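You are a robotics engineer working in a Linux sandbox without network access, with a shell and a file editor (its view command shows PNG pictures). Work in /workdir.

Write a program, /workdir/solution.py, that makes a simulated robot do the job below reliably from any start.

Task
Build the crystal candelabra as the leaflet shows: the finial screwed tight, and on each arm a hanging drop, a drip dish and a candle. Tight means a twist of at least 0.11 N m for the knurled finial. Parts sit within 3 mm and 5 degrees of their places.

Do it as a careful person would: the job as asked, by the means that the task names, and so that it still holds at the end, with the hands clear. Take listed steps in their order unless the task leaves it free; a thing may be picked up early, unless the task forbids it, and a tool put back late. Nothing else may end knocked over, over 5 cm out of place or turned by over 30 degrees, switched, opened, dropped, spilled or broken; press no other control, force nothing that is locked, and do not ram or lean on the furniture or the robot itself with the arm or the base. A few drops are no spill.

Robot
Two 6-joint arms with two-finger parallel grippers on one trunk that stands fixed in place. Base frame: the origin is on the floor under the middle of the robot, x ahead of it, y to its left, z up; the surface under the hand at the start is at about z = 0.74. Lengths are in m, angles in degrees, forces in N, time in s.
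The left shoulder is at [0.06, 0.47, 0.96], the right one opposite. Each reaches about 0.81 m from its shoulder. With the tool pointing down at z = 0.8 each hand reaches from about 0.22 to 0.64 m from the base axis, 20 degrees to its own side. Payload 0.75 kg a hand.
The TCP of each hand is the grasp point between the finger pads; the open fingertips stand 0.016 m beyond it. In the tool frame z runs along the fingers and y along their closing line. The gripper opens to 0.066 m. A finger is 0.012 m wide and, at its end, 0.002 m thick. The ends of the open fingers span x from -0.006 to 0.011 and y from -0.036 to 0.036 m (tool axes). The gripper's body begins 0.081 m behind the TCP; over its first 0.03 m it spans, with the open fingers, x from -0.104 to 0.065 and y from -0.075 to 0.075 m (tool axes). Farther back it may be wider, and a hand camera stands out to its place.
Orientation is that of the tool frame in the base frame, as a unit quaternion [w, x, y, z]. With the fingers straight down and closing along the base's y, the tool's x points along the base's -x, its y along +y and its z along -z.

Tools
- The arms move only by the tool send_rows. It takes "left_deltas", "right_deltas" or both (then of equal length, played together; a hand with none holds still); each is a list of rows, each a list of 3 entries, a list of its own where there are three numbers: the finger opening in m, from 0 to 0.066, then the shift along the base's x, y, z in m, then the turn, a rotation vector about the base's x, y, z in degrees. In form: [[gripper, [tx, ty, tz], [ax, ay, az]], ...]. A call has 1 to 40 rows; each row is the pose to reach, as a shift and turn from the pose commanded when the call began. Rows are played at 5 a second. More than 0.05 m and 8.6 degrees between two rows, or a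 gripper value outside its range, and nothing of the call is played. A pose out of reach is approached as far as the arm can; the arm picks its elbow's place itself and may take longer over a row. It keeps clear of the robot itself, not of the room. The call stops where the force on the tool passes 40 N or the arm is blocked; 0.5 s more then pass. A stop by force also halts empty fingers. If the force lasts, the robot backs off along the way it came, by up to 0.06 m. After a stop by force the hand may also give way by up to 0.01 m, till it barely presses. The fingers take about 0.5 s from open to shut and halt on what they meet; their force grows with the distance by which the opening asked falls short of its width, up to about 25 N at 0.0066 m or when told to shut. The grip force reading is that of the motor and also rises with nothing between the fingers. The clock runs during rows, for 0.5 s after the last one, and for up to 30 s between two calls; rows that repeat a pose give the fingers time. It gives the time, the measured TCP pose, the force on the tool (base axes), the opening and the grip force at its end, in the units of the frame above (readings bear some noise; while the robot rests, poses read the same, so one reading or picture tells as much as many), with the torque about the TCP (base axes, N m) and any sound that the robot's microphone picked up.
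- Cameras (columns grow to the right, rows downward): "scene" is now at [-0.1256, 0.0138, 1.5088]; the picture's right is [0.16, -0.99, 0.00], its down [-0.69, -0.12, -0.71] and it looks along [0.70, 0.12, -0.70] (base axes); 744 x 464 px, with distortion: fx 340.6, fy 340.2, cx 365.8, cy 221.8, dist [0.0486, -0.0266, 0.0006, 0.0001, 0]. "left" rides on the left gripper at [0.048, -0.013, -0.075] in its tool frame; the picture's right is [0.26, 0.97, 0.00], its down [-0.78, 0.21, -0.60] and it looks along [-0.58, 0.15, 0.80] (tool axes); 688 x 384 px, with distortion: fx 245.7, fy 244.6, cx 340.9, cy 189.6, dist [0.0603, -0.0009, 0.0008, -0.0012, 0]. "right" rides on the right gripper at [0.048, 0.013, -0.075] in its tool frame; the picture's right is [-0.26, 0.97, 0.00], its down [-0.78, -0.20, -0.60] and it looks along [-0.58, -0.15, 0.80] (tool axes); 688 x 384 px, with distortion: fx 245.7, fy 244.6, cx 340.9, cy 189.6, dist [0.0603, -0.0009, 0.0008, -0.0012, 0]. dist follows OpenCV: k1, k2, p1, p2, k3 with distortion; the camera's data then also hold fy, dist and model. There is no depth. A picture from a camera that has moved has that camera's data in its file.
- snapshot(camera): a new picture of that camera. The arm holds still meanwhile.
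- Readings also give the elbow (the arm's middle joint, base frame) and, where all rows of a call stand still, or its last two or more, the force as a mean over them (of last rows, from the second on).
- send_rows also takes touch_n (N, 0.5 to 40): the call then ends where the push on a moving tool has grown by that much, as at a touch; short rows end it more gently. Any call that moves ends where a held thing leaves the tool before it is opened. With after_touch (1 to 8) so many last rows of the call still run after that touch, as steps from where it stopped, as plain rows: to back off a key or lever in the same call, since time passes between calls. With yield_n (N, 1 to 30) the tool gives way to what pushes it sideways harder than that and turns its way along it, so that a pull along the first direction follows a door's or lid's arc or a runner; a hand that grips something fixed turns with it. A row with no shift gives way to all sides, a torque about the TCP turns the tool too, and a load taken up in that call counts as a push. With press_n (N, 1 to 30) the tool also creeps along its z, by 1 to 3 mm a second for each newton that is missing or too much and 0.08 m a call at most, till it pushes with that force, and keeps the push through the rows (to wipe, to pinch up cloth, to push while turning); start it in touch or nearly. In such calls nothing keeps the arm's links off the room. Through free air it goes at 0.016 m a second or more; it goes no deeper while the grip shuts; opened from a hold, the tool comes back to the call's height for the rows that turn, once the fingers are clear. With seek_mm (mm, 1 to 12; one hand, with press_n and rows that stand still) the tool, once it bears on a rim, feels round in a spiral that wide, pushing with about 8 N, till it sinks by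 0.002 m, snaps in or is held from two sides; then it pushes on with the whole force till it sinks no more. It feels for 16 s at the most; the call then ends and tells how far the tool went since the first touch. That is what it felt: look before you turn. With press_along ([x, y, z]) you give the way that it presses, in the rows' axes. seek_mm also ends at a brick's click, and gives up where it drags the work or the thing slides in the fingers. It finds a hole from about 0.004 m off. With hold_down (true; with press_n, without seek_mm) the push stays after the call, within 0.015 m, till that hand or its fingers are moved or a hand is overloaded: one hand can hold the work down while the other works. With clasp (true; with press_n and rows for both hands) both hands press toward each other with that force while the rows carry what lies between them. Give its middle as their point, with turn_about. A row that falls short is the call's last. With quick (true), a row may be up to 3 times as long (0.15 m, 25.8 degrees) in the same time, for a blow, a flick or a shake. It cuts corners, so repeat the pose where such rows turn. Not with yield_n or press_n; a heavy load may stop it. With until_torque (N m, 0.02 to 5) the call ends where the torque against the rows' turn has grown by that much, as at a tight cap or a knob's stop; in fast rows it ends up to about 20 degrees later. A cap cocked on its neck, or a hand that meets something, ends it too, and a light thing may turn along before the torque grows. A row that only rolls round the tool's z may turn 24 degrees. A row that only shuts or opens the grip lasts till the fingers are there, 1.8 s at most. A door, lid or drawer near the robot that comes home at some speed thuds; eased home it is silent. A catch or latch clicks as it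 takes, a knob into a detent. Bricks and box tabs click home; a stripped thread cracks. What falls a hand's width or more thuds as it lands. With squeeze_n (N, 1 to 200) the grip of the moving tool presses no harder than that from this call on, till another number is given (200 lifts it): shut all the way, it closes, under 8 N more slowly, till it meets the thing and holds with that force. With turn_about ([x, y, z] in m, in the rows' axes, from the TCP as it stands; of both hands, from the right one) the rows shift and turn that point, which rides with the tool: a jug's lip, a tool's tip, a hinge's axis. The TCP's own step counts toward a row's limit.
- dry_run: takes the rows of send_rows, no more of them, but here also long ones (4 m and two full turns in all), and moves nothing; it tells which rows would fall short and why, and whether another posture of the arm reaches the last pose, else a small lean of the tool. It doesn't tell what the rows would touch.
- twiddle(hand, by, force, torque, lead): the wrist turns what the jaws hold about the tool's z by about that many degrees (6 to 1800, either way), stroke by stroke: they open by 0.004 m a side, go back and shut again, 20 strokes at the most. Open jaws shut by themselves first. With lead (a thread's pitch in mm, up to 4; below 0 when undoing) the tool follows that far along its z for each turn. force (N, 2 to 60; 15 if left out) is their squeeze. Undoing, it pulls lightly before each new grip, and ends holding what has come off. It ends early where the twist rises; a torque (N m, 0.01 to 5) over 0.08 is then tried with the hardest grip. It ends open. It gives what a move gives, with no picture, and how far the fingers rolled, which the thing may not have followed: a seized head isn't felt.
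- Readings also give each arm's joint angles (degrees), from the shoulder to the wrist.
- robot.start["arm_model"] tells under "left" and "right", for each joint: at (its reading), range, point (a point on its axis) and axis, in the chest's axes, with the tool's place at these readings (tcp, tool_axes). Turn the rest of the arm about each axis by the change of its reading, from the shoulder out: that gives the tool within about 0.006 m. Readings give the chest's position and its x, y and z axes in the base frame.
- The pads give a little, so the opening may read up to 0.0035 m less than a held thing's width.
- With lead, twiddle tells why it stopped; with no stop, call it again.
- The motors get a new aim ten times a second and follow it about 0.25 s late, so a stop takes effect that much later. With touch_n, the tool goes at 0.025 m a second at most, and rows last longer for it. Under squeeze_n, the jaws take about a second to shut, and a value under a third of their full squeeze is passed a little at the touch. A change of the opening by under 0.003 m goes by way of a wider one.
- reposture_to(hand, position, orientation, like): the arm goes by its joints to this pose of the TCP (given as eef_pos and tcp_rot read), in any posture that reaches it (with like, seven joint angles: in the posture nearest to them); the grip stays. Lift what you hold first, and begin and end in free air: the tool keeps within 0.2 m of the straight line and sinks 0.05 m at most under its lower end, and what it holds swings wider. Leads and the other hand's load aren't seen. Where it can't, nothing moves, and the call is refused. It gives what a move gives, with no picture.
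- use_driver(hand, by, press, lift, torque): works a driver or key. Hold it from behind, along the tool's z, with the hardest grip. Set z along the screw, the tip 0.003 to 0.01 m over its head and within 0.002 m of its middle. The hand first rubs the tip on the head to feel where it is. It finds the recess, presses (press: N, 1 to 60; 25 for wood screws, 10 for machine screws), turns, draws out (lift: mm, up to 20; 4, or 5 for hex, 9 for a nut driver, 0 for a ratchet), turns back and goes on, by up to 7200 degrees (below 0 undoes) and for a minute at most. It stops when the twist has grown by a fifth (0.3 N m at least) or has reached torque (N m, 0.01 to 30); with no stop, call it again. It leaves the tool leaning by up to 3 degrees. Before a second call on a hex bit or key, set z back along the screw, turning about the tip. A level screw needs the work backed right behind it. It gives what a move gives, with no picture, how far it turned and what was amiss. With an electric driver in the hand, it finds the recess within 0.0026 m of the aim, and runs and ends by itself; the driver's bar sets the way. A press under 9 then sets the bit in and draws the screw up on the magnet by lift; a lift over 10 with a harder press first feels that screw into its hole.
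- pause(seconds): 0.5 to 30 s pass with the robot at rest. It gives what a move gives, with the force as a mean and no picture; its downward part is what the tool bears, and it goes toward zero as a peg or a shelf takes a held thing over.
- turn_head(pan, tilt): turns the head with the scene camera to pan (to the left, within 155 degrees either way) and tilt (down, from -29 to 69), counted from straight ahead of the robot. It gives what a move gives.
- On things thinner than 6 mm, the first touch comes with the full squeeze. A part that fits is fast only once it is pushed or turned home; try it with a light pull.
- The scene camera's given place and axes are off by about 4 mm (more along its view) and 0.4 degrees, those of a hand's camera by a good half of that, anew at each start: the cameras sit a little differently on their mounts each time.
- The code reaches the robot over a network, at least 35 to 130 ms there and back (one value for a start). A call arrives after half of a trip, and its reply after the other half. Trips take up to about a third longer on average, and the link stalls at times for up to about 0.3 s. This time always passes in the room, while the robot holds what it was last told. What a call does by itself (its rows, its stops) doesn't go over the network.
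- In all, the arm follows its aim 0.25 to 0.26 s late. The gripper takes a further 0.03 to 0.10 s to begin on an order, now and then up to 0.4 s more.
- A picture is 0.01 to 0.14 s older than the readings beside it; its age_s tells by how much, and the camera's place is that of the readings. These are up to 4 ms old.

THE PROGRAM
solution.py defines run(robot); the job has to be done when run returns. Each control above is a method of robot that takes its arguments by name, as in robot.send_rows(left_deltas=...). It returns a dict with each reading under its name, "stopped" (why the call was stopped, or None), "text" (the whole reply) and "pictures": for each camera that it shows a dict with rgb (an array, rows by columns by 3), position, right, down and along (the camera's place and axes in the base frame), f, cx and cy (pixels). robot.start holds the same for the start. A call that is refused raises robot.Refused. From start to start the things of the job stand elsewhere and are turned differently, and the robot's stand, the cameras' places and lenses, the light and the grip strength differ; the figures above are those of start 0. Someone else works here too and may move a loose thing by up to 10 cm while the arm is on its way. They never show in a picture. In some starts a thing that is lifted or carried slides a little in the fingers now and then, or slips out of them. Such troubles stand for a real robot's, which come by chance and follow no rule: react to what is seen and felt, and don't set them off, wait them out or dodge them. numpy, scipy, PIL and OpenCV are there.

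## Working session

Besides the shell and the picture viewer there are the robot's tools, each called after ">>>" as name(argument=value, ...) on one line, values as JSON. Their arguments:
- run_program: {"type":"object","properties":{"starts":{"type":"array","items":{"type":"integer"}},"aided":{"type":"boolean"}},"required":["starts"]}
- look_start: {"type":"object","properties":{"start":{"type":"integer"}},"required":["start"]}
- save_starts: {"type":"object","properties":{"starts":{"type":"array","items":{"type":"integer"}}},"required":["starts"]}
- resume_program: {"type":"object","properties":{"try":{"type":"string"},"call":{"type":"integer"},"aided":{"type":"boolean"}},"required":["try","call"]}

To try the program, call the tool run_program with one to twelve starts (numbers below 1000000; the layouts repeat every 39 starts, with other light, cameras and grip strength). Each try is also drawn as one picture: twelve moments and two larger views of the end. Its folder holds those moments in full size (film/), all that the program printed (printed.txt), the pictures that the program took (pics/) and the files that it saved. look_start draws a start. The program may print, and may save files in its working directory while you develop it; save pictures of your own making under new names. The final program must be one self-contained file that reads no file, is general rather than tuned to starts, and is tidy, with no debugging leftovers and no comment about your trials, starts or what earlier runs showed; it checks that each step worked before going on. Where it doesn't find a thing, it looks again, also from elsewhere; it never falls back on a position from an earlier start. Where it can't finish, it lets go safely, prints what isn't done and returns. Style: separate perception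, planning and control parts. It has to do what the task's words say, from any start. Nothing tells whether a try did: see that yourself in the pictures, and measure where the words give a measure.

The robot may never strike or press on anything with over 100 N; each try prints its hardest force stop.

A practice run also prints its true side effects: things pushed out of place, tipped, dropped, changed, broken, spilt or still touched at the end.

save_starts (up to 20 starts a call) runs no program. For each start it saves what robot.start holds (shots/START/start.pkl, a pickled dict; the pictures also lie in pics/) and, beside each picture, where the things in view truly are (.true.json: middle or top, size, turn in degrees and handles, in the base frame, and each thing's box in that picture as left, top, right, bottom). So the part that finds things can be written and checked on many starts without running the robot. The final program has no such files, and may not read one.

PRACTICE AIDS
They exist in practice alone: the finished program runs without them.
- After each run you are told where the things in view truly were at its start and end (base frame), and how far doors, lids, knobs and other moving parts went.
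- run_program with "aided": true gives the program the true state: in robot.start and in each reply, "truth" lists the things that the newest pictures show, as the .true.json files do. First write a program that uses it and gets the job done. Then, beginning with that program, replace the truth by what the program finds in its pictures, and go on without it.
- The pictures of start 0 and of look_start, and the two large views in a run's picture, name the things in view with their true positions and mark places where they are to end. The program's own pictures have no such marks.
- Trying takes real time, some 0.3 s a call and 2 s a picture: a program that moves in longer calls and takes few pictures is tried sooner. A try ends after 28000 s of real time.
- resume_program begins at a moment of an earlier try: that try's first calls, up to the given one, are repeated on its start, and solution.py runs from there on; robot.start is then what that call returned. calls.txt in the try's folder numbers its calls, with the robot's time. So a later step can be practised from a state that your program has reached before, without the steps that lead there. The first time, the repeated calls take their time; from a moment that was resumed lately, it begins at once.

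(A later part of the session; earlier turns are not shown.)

```bash
cd /workdir; cat src/70_skills.py src/80_job.py
```

```text
# ======================================================================================================================
# Skills: looking, taking, passing on and putting
# ======================================================================================================================

LOOSE = spread_of([3, 3, 1], [2, 2, 4])  # how far a loose thing may have shifted unnoticed
SLIP = spread_of([2.5, 0.3, 2.5], [0.7, 6, 3])  # a held thing in the fingers
ROCKING, AT_REST = spread_of(0.3, [2.5, 1.2, 1.2]), spread_of([0.4, 0.4, 0.2], [0.9, 0.4, 0.5])  # an arm in its socket
SEATED = {kind: spread_of([2 if kind is DROP else 0.7, 0.7, 1.5], 1.3) for kind in PARTS} | {ARM: AT_REST}  # a part that was put in
HEAD_POSES = (7, 45), (0, 55), (22, 42), (-12, 42)
HEADROOM = 0.13  # the height of parts that have not been found yet
RELIEF = 6.5  # N of the stand's weight that a hand takes while it slides it
TORQUE = 0.17  # N m, for a finial that needs 0.11
HOVER = 0.004  # the gap from which a part starts to feel for its opening
STRIDES = {COLUMN: 0.12, ARM: 0.007, DROP: 0.012, DISH: 0.03, CANDLE: 0.011}  # how far a part goes in between two looks
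FEELS = {COLUMN: 2, FINIAL: 2, ARM: 2, DROP: 0.8, DISH: 1.6, CANDLE: 2}  # N, to find the opening
PUSHES = {COLUMN: 3, ARM: 3, DROP: 0.7, DISH: 2, CANDLE: 4.5}  # N, to seat the part


def parked(side):
    outward = -handedness(side)
    return joints_for(side, pose((0.26, 0.48 * outward, 1.1), about(Z, 10 * outward) @ about(Y, 170)))[0]


def spiral(way, radii):
    """Offsets that circle round a direction at these radii, nine to a turn."""
    return np.asarray(radii)[:, None] * turns_about(2, 40 * np.arange(len(radii)))[:, :, 0] @ aligning(Z, way).T


class Skills:
    """Each skill looks, plans and moves, checks its result, and raises a Setback if that is not as it should be."""

    def __init__(self, robot):
        self.rig = Rig(robot)
        self.world, self.hands, self.room = self.rig.world, self.rig.hands, Room()
        self.planner = Planner(self.world, self.room)
        self.lost_at = []

    def other(self, hand):
        return self.hands[self.planner.other(hand.limb).side]

    def load(self, hand):
        return self.planner.held_by(hand.limb)

    # Moving

    def go(self, hand, joints, opening=None):
        """Goes to a posture on a free way; the empty fingers may change their opening meanwhile."""
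        path = self.planner.route(hand.limb, joints, max(hand.limb.opening, opening or 0))
        if path is None:
            raise Setback(f"the {hand.side} arm finds no free way")
        hand.opening = hand.opening if opening is None else opening
        hand.follow(path)

    def park(self, hand):
        if np.abs(hand.limb.joints - parked(hand.side)).max() > 4:
            self.go(hand, parked(hand.side))

    def go_first(self, moves):
        """Makes the first of the moves, each (hand, tool frame, opening), that has a free way; returns its index."""
        for index, (hand, tool, opening) in enumerate(moves):
            if self.load(self.other(hand)) is None:
                self.park(self.other(hand))
            joints = hand.limb.joints_for(tool)[0]
            if self.planner.route(hand.limb, joints, max(hand.limb.opening, opening or 0)) is not None:
                self.go(hand, joints, opening)
                return index
        raise Setback("no arm finds a free way there")

    def approach(self, options):
        """Goes to the standoff of the first of the options, each (choice, body), that has a free way, and returns it."""
        options = options[:8]
        try:
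            return options[self.go_first([(self.hands[choice.limb.side], choice.standoff, choice.grasp.opening)
                                          for choice, _ in options])]
        except Setback:
            self.planner.failures += [(body.kind, choice.tool) for choice, body in options[::3]]
            raise

    def back_off(self, hand, shift):
        """A short straight retreat, as far as the arm gets."""
        for share in (1, 0.5):
            with suppress(Setback):
                return hand.slide(shifted(hand.limb.frame, share * shift), 0.014, free=False)
        hand.rest()

    # Looking

    def look(self, hand, *loose, pushed=None):
        """A picture from the hand's camera; held things, the named loose ones and a pushed arm may have shifted."""
        slacks = {body: LOOSE for body in loose}
        if pushed is not None and pushed.kind is ARM:
            slacks[pushed] = self.world.play(pushed, pushed.frame, ROCKING)
        slacks.update({body: self.world.play(body, body.parent.frame @ pose(PAD), SLIP) for body in self.world.bodies
                       if isinstance(body.parent, Limb)})
        self.last_picture = self.rig.picture(hand.side)
        return self.world.observe(self.last_picture, slacks)

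    def overview(self):
        for hand in self.hands.values():
            self.park(hand)
        picture = self.rig.picture("scene")
        self.world.observe(picture)
        return picture

    def inspect(self, point, distance, count, sights, *loose):
        """Pictures of a point from directions that are not among the earlier sights."""
        pictures = []
        for hand in sorted(self.hands.values(), key=lambda hand: length(shoulder(hand.side) - point)):
            while len(pictures) < count and self.load(hand) is None:
                self.park(self.other(hand))
                joints = self.planner.viewpoint(hand.limb, point, distance, sights)
                if joints is None or self.planner.route(hand.limb, joints, WIDE_OPEN) is None:
                    break
                self.go(hand, joints, WIDE_OPEN)
                self.look(hand, *loose)
                pictures.append(self.last_picture)
                sights.append(unit(point - self.world.cameras[hand.side].frame[:3, 3]))
        return pictures

    def wake(self):
        """Lifts the arms out of the head camera's view, and finds the boards and the stand."""
        for side, hand in self.hands.items():
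            self.world.observe_fingers(Picture(side, self.rig.robot.start["pictures"][side], self.world.postures()))
        for side, hand in self.hands.items():
            hand.follow([np.clip(hand.limb.joints - [0, 25, 0, 0, 0, 0], JOINT_LOW, JOINT_HIGH)], free=False)
            hand.jump(parked(side))
            self.room.cover(hand.limb.spheres(hand.limb.joints, WIDE_OPEN)[0])
        for pan, tilt in HEAD_POSES:
            self.rig.call("turn_head", pan=pan, tilt=tilt)
            self.world.cameras.pop("scene", None)
            picture = self.rig.picture("scene")
            view = self.world.view(picture)
            boards = find_boards(view)
            if boards:
                break
        else:
            raise Setback("the two boards are not to be seen")
        self.room.leaflet = find_leaflet(view)
        for kind, frame in boards:
            self.world.add(kind, frame, spread_of([8, 8, 0.3], [0.1, 0.1, 2]))
        stand = self.world.add(STAND, find_stand(view), spread_of([8, 8, 0.3], [0.1, 0.1, 5]))
        stand.local = stand.local @ pose(turn=about(Z, socket_turn([view], stand)[0]))
        self.world.observe(picture)
        self.cover()
        return picture

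    def cover(self):
        for body in self.world.bodies:
            self.room.cover(apply(body.frame, body.kind.mesh.vertices * ((2.5, 2.5, 1) if body.kind is STAND else 1)))

    def survey(self):
        """Pictures that cover the boards and the table beside them."""
        pictures = []
        for board, outward in zip(self.world.all(ARM_BOARD) + self.world.all(CANDLE_BOARD), (Y, -Y)):
            middle, sights = board.frame[:3, 3] + 0.03 * Z, []
            for offset in (0.1 * outward - 0.05 * X, 0.1 * outward + 0.07 * X, 0.05 * X - 0.04 * outward, -0.07 * X):
                pictures += self.inspect(middle + offset, 0.31, 1, sights)
        return pictures

    def hunt(self, pictures):
        """Looks for missing parts: where they were lost, then all over, then wherever their colour shows."""
        missing = lambda: any(self.world.missing(kind) for kind in PARTS)
        self.room.floor, visited = TABLE + HEADROOM, []
        try:
            pictures = pictures or [self.overview()]
            for point in self.lost_at:
                pictures += self.inspect(np.r_[point[:2], TABLE + 0.03], 0.28, 3, [])
            if self.lost_at:
                Search(self.world, pictures).run(0.62)
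            if missing():
                pictures += self.survey()
            for enough in (0.62, 0.6, 0.58, 0.56, 0.53, 0.5):
                search = Search(self.world, pictures[:1] + pictures[1:][-14:])
                search.run(enough)
                if not missing():
                    break
                spots = [spot for spot in search.unexplained() if sum(length(spot - old) < 0.05 for old in visited) < 2]
                if spots:
                    visited.append(min(spots, key=lambda spot: sum(length(spot - old) < 0.05 for old in visited)))
                    pictures += self.inspect(np.r_[visited[-1][:2], TABLE + 0.03], 0.24, 3, [])
        finally:
            self.room.floor, self.lost_at = TABLE, []
            self.cover()

    def lose(self, body, why):
        self.forget(body)
        raise Setback(f"the {body.kind.name} {why}")

    def forget(self, body):
        """A part is gone from its place; the stand is kept, as it is never far."""
        if body.kind is not STAND:
            self.lost_at.append(body.middle)
            self.world.remove(body)

    # Taking

    def close_in(self, hand, body, choice):
        """From the standoff, brings the fingers round the body as it is seen from there, and shuts them."""
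        relative = inverse(body.frame) @ choice.tool
        try:
            for back, tolerance in ((0.022, 0.003), (0, 0.0012)):
                if body not in self.look(hand, body) and body.misses and body.parent is None:
                    self.lose(body, "is no longer where it was")
                tool = body.frame @ relative
                if length((tool - choice.tool)[:3, 3]) > 0.012 or abs((tool - choice.tool)[2, 2]) > 0.15:
                    raise Setback(f"the {body.kind.name} does not lie as expected")
                hand.slide(backed(tool, back, choice.way), 0.012)
                hand.settle(backed(tool, back, choice.way), tolerance)
            hand.grip(0)
            if not -0.006 < hand.limb.opening - choice.grasp.width < 0.003:
                raise Setback(f"the fingers missed the {body.kind.name}")
        except Setback:
            if body in self.world.bodies:
                self.planner.failures.append((body.kind, choice.tool))
            self.let_go(hand, choice.grasp.opening, choice.way)
            raise
        hand.grasp, hand.width, hand.troubles = choice.grasp, hand.limb.opening, 0

    def let_go(self, hand, opening, way=Z):
        hand.rest()
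        hand.grip(opening)
        self.back_off(hand, -0.05 * hand.limb.frame[:3, :3] @ way)

    def seize(self, options):
        """Grips a thing by the first of these ways that is open; returns the hand and the choice."""
        choice, body = self.approach(options)
        hand = self.hands[choice.limb.side]
        self.close_in(hand, body, choice)
        if body.kind is not STAND:
            self.world.grip(hand.limb, body, choice.grasp)
        return hand, choice

    def take(self, bodies, seats):
        """Picks up one of the loose parts, in a way that suits one of the seats."""
        hand, _ = self.seize(self.planner.best_picks(bodies, seats))
        hand.slide(shifted(hand.limb.frame, LIFT * Z), free=False)
        self.check_load(hand)

    def check_load(self, hand, pushed=None):
        """Makes sure that the hand still holds its part, and sees how; returns whether the part was made out."""
        body = self.load(hand)
        seen = hand.limb.opening > min(0.004, hand.width - 0.002) and body in self.look(hand, pushed=pushed)
        if hand.limb.opening < 0.004:
            self.lose(body, "has left the fingers")
        return seen

    def pass_on(self, giver, choice, tool):
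        """Holds the part out at this tool frame, and lets the other hand take it."""
        taker, body = self.other(giver), self.load(giver)
        relative = inverse(tool @ body.local) @ choice.tool
        self.go_first([(giver, tool, None)])
        self.check_load(giver)
        choice.tool = body.frame @ relative
        self.seize([(choice, body)])
        self.let_go(giver, min(giver.width + 0.018, WIDE_OPEN))
        self.check_load(taker)
        self.park(giver)

    # Putting

    def set_down(self, hand, seats=()):
        """Puts the held part on a free spot."""
        body = self.load(hand)
        places = [tool @ body.local for tool in self.planner.resting_places(hand.limb, body, seats)]
        place = places[self.go_first([(hand, shifted(place, LIFT * Z) @ inverse(body.local), None) for place in places])]
        hand.slide(shifted(place, 0.008 * Z) @ inverse(body.local))
        self.check_load(hand)
        hand.slide(shifted(place, -0.001 * Z) @ inverse(body.local), 0.003, free=False)
        self.world.attach(body, None)
        self.world.loosen(body, LOOSE)
        self.let_go(hand, min(hand.width + 0.018, WIDE_OPEN))
        self.look(hand, body)
        self.cover()

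    def put(self, hand, choices):
        """Brings the held part onto the first of the seats that has a free way, and lets go of it."""
        body = self.load(hand)
        placings = [Placing(body, choice.seat, choice.tool) for choice in choices]
        placing = placings[self.go_first([(hand, placing.tool(short_of(body.kind, WAITING)), None) for placing in placings])]
        try:
            self.watch(hand, placing)
            self.enter(hand, placing)
            if body.kind is not FINIAL:
                self.insert(hand, placing)
        except Setback:
            placing.seat.penalty += 0.5
            if self.load(hand) is not None:
                self.withdraw(hand, placing)
            raise
        self.leave(hand, placing)

    def mend(self, seat):
        """Grips a part that is not home on its seat, and works it in again."""
        seat.mendings += 1
        hand, _ = self.seize(self.planner.mendings(seat))
        placing, seat.part = Placing(seat.part, seat, hand.limb.frame), None
        with suppress(Setback):
            self.watch(hand, placing)
            self.insert(hand, placing)
        if self.load(hand) is not None:
            self.leave(hand, placing)

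    def leave(self, hand, placing):
        """Lets go of a part on its seat, and looks at it."""
        body, seat = placing.body, placing.seat
        short = max(-placing.offset @ way_in(body.kind) - 0.002, 0)
        self.world.attach(body, seat.base)
        self.world.place(body, seat.rest @ pose(-short * way_in(body.kind)) @ placing.spin, SEATED[body.kind])
< truncated lines 311-373 >
...depths])
            radii = (1.2 + 0.6 * stalls) * MM * np.minimum(np.arange(len(depths))[::-1] / 2, 1)
            forces = np.linspace(0.75 * FEELS[kind], PUSHES[kind] if goal == full else FEELS[kind], len(depths)) * (1 + stalls / 2)
            hand.press(shifted(tools, spiral(placing.way, radii)), placing.tip, np.outer(forces, placing.way))
            self.watch(hand, placing, True)
            stalls += placing.depth < start + 0.3 * (goal - start)
            if placing.depth > full - 0.0018 or stalls > 1 and placing.depth > full - 0.005:
                break
            if stalls > 2 or length(placing.aside) > 0.009:
                raise Setback(f"the {kind.name} sticks on its way in")
        if kind is DROP:
            self.hang(hand, placing)

    def hang(self, hand, placing):
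        """Lowers a drop onto its fork, against the end of the slot."""
        for _ in range(3):
            tools = [placing.tool(height * Z) for height in np.linspace(max(placing.offset[2], 0.002), 0, 7)]
            hand.press(tools, placing.tip, 0.5 * (placing.way - np.outer(np.linspace(0, 1, 7) ** 3, Z)))
            self.watch(hand, placing, True)
            if placing.offset[0] < 0.0022 and placing.offset[2] < 0.0025 and placing.body.frame[2, 2] > 0.99:
                return
        raise Setback("the drop does not come to hang")

    def screw(self, seat):
        """Runs the finial down with a light grip, stroke by stroke, and tightens it with a hard one."""
        finial, down = seat.part, False
        choice, _ = self.approach([(choice, finial) for choice in self.planner.screwings(finial)])
        hand = self.hands[choice.limb.side]
        try:
            self.look(hand, finial)
            hand.slide(backed(choice.tool, 0.015))
            self.look(hand, finial)
            if finial.misses > 1:
                raise Setback("the finial is not on the rod")
            hand.slide(choice.tool)
            half = self.planner.roll_range(hand.limb, [finial])
            for _ in range(int(THREAD / PITCH * 1.6 * 180 / half) + 4):
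                stopped = self.stroke(hand, finial, half, down)
                if down and stopped:
                    seat.local = shifted(SEATS[FINIAL], -THREAD * Z)
                    self.world.place(finial, shifted(finial.local, (seat.local - finial.local)[:3, 3] / 2), SEATED[FINIAL])
                    return
                down = stopped
            raise Setback("the finial does not get tight")
        finally:
            seat.done = False
            self.let_go(hand, 0.045)

    def stroke(self, hand, finial, half, hard):
        """Rolls the open hand back, grips the finial and turns it on; returns whether its twist stopped the hand."""
        place = finial.parent.frame @ pose(finial.local[2, 3] * Z)
        joints = hand.limb.joints_for(place @ SCREWING.frame)[0]
        hand.follow([np.r_[joints[:5], -half * handedness(hand.side)]])
        hand.settle(pose(apply(place, SCREWING.frame[:3, 3]), aligning(hand.limb.frame[:3, 2], -place[:3, 2])
                         @ hand.limb.frame[:3, :3]), 0.0012, 0.007 * Z, Z)
        hand.grip(0, squeeze_n=200 if hard else 7)
        gripped, start = hand.limb.opening > SCREWING.width - 0.005, hand.limb.joints[5]
        stopped = hand.roll(min(2 * half, 78), 2, until_torque=TORQUE) if hard else hand.roll(2 * half, until_torque=0.07)
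        height = finial.local[2, 3] - PITCH * abs(hand.limb.joints[5] - start) / 360
        finial.local = pose(max(height, SEATS[FINIAL][2, 3] - THREAD) * Z)
        hand.rest()
        hand.grip(0.045, squeeze_n=200)
        if not gripped:
            raise Setback("the fingers missed the finial")
        return stopped is not None

    def confirm(self, seat):
        """Looks from two sides whether the part sits where it belongs; a part that has fallen off is lost."""
        body = seat.part
        self.inspect(body.middle, 0.2, 2, [], body)
        if seat.empty:
            seat.part = None
            self.lose(body, "has come off")
        return seat.filled

    def slide_stand(self, stand, goal, holds):
        """Draws the stand over the table by its stem."""
        hand, choice = self.seize(holds)
        held, pull = hand.limb.frame, 0.5 * DRAG
        stem = apply(inverse(held), apply(stand.frame @ choice.grasp.frame, PAD))
        try:
            for _ in range(16):
                here = apply(hand.limb.frame, stem)
                rest = (goal[:3, 3] - here) * [1, 1, 0]
                step = unit(rest) * min(length(rest), 0.02)
                if length(rest) < 0.007 or pull > 1.4 * DRAG or hand.limb.opening < hand.width - 0.004:
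                    break
                if hand.haul(shifted(held, (here + step - apply(held, stem)) * [1, 1, 0]), pull * unit(rest) + RELIEF * Z):
                    break
                pull += 5 * np.clip(0.8 - (apply(hand.limb.frame, stem) - here) @ step / (step @ step), -0.6, 1)
        finally:
            hand.rest()
            stand.local = pose(np.r_[apply(hand.limb.frame, stem)[:2], stand.local[2, 3]], stand.local[:3, :3])
            self.world.loosen(stand, spread_of([6, 6, 0.01], [0.01, 0.01, 10]))
            stand.misses, self.planner.site = 1, None
            self.let_go(hand, choice.grasp.opening)
            self.find_turn(stand, self.overview())

    def find_turn(self, stand, picture):
        view = self.world.view(picture)
        arms = [body for body in self.world.all(ARM) if body.parent is stand]
        stand.local = stand.local @ pose(turn=about(Z, arms_turn(view, stand, arms) if arms else socket_turn([view], stand)[0]))
        self.world.loosen(stand, spread_of([2, 2, 0.01], [0.01, 0.01, 4]))
        self.world.observe(picture)
        self.cover()

    def find_stand_again(self, stand):
        """The stand has been moved: finds it roughly so that the arms can get clear, and then well."""
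        for picture in (lambda: self.rig.picture("scene"), self.overview):
            picture = picture()
            view = self.world.view(picture, [body for body in self.world.bodies if body.root is stand])
            stand.local = pose(find_stand(view)[:3, 3], stand.local[:3, :3])
            self.world.loosen(stand, spread_of([8, 8, 0.01], [0.01, 0.01, 1]))
            self.find_turn(stand, picture)


# ======================================================================================================================
# The job
# ======================================================================================================================


class Job:
    """The leaflet's steps in their order. Each move is chosen anew from what is then known, so a setback undoes little."""
    SETBACKS, MOVES = 12, 40  # allowed between two parts that get done

    def __init__(self, robot):
        self.skills = Skills(robot)
        self.world, self.planner = self.skills.world, self.skills.planner
        self.known_seats, self.passes, self.slides = {}, 0, 0
        self.site_ready = self.tight = self.checked = False

    @property
    def stand(self):
        return self.world.all(STAND)[0]

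    def seats(self, kind):
        bases = [self.stand] if kind in (COLUMN, FINIAL, ARM) else [seat.part for seat in self.seats(ARM) if seat.part]
        places = SOCKETS if kind is ARM else [SEATS[kind]]
        return [seat for base in bases
                for seat in self.known_seats.setdefault((kind, base), [Seat(kind, base, place) for place in places])]

    def undone(self):
        """How many parts of each kind are not known to sit right."""
        counts = {kind: kind.count - sum(seat.done for seat in self.seats(kind)) if self.world.all(STAND) else kind.count
                  for kind in PARTS}
        counts[FINIAL] |= not self.tight
        return {kind: count for kind, count in counts.items() if count}

    def holder(self):
        return next((hand for hand in self.skills.hands.values() if self.skills.load(hand) is not None), None)

    def build(self):
        least, moves, setbacks = np.inf, 0, 0
        while self.undone() or not self.checked:
            if sum(self.undone().values()) < least:
                least, moves, setbacks = sum(self.undone().values()), 0, 0
            if moves == self.MOVES or setbacks == self.SETBACKS:
                raise Setback("the next step failed too often")
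            moves += 1
            try:
                self.take_stock()
                self.move()
            except Setback as setback:
                print(f"Trying again, as {setback}.")
                setbacks += 1
                for hand in self.skills.hands.values():
                    hand.troubles += 1

    def take_stock(self):
        """Notices parts that have left a hand or a seat and things that were moved, and looks for lost ones."""
        for hand in self.skills.hands.values():
            if self.skills.load(hand) is not None and hand.limb.opening < hand.width - 0.002:
                self.skills.check_load(hand)
        if self.stand.misses:
            self.skills.find_stand_again(self.stand)
            self.planner.site, self.site_ready = None, False
        for body in self.planner.loose(*PARTS):
            if body.misses > 1:
                self.skills.forget(body)
        if self.skills.lost_at and self.holder() is None:
            self.skills.hunt([])
        if self.planner.site is None:
            self.planner.site = self.planner.stand_goal(self.stand)

    def move(self):
        if not self.site_ready:
            self.prepare_site()
        elif self.undone():
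            self.work_on(next(iter(self.undone())))
        else:
            self.check_all()

    def prepare_site(self):
        """One move toward having the stand where the hands reach all round it, with no parts lying under its arms."""
        planner, stand = self.planner, self.stand
        if self.holder() is not None:
            return self.skills.set_down(self.holder())
        if self.slides > 4 or length((planner.site - stand.frame)[:2, 3]) < 0.009:
            planner.site = stand.frame
        obstacles = planner.in_the_way(stand, planner.site) or planner.overshadowed()
        if planner.site is not stand.frame and not obstacles:
            obstacles = planner.hindrances(lambda solids: min_cost(planner.stand_holds(stand, solids)), [stand])
            if not obstacles:
                self.slides += 1
                return self.skills.slide_stand(stand, planner.site, planner.stand_holds(stand, planner.solids()))
        if obstacles:
            self.fetch(obstacles[:1], [])
        else:
            self.site_ready = True

    def work_on(self, kind):
        """One move toward getting a kind of part mounted."""
        hand, free = self.holder(), [seat for seat in self.seats(kind) if seat.part is None]
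        doubtful = [seat for seat in self.seats(kind) if seat.part is not None and not seat.done]
        if hand is not None and self.skills.load(hand).kind is kind:
            self.deliver(hand, free)
        elif hand is not None:
            self.skills.set_down(hand)
        elif doubtful:
            self.settle(doubtful[0])
        elif not free:
            self.skills.screw(self.seats(FINIAL)[0])
            self.tight = True
        elif self.planner.loose(kind):
            self.fetch(self.planner.loose(kind), free)
        else:
            self.skills.hunt([])
            if not self.planner.loose(kind):
                raise Setback(f"no loose {kind.name} was in sight")

    def fetch(self, bodies, seats):
        """Takes up one of these parts, or first one that is in their way."""
        hindrances = self.planner.hindering(bodies)
        if hindrances:
            self.skills.take(hindrances[-1:], [])
        else:
            self.skills.take(bodies, seats)
        self.passes = 0

    def deliver(self, hand, seats):
        """Puts the held part in, or changes the grasp on it by handing it over or setting it down."""
        body, solids = self.skills.load(hand), self.planner.solids(hand.limb)
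        grasp = replace(hand.grasp, frame=inverse(body.local), cost=0, spare=0.018)
        choices = [self.planner.placings(hand.limb, body.kind, [grasp], [seat], solids)[0] for seat in seats]
        choices = sorted([choice for choice in choices if np.isfinite(choice.cost)], key=lambda choice: choice.cost)
        direct = choices[0].cost + 1.5 * hand.troubles if choices and hand.troubles < 4 else np.inf
        if direct > HANDOVER_COST + 1 and hand.troubles < 5 and self.passes < 3:
            worth = self.planner.worth(body.kind, seats, solids, int(self.passes < 2))[self.planner.other(hand.limb)]
            plan = self.planner.handover(hand.limb, body, worth) if direct > HANDOVER_COST + worth.min() else None
            if plan is not None and direct > HANDOVER_COST + plan[0].cost - 1:
                self.skills.pass_on(hand, *plan)
                self.passes += 1
                return
        if np.isfinite(direct):
            self.skills.put(hand, choices)
        else:
            self.skills.set_down(hand, seats)
            raise Setback(f"the {body.kind.name} had to be set down")

    def settle(self, seat):
        """Looks again at a part that was not seen to sit right, and works it in again if need be."""
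        if self.skills.confirm(seat) or seat.kind is FINIAL and not self.tight:
            seat.done = True
        elif seat.mendings == 2:
            print(f"A {seat.kind.name} goes in no farther; it may not sit quite right.")
            seat.done = True
        elif seat.kind is FINIAL:
            seat.mendings, seat.done, self.tight = seat.mendings + 1, True, False
        else:
            self.skills.mend(seat)

    def check_all(self):
        """A last look round the candelabra; whatever does not show where it belongs gets a closer one."""
        for arm in [seat.part for seat in self.seats(ARM)]:
            seats = [seat for kind in PARTS for seat in self.seats(kind) if arm in (seat.base, seat.part)]
            self.skills.inspect(apply(arm.frame, SEATS[DISH][:3, 3]), 0.22, 2, [], *[seat.part for seat in seats])
            for seat in seats:
                seat.done = seat.mendings == 2 or seat.filled and not seat.part.misses
        self.checked = True

    def wind_up(self):
        """Sets down what is still held, and takes both hands clear."""
        for _ in range(3):
            with suppress(Setback):
                if self.holder() is not None:
                    self.skills.set_down(self.holder())
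                for hand in self.skills.hands.values():
                    self.skills.park(hand)
                return


def run(robot):
    job = Job(robot)
    try:
        job.skills.hunt([job.skills.wake()])
        job.build()
        print("The candelabra is built.")
    except Setback as setback:
        print(f"Stopped, as {setback}. Not done:", ", ".join(f"{count} x {kind.name}" for kind, count in job.undone().items()))
    job.wind_up()
```

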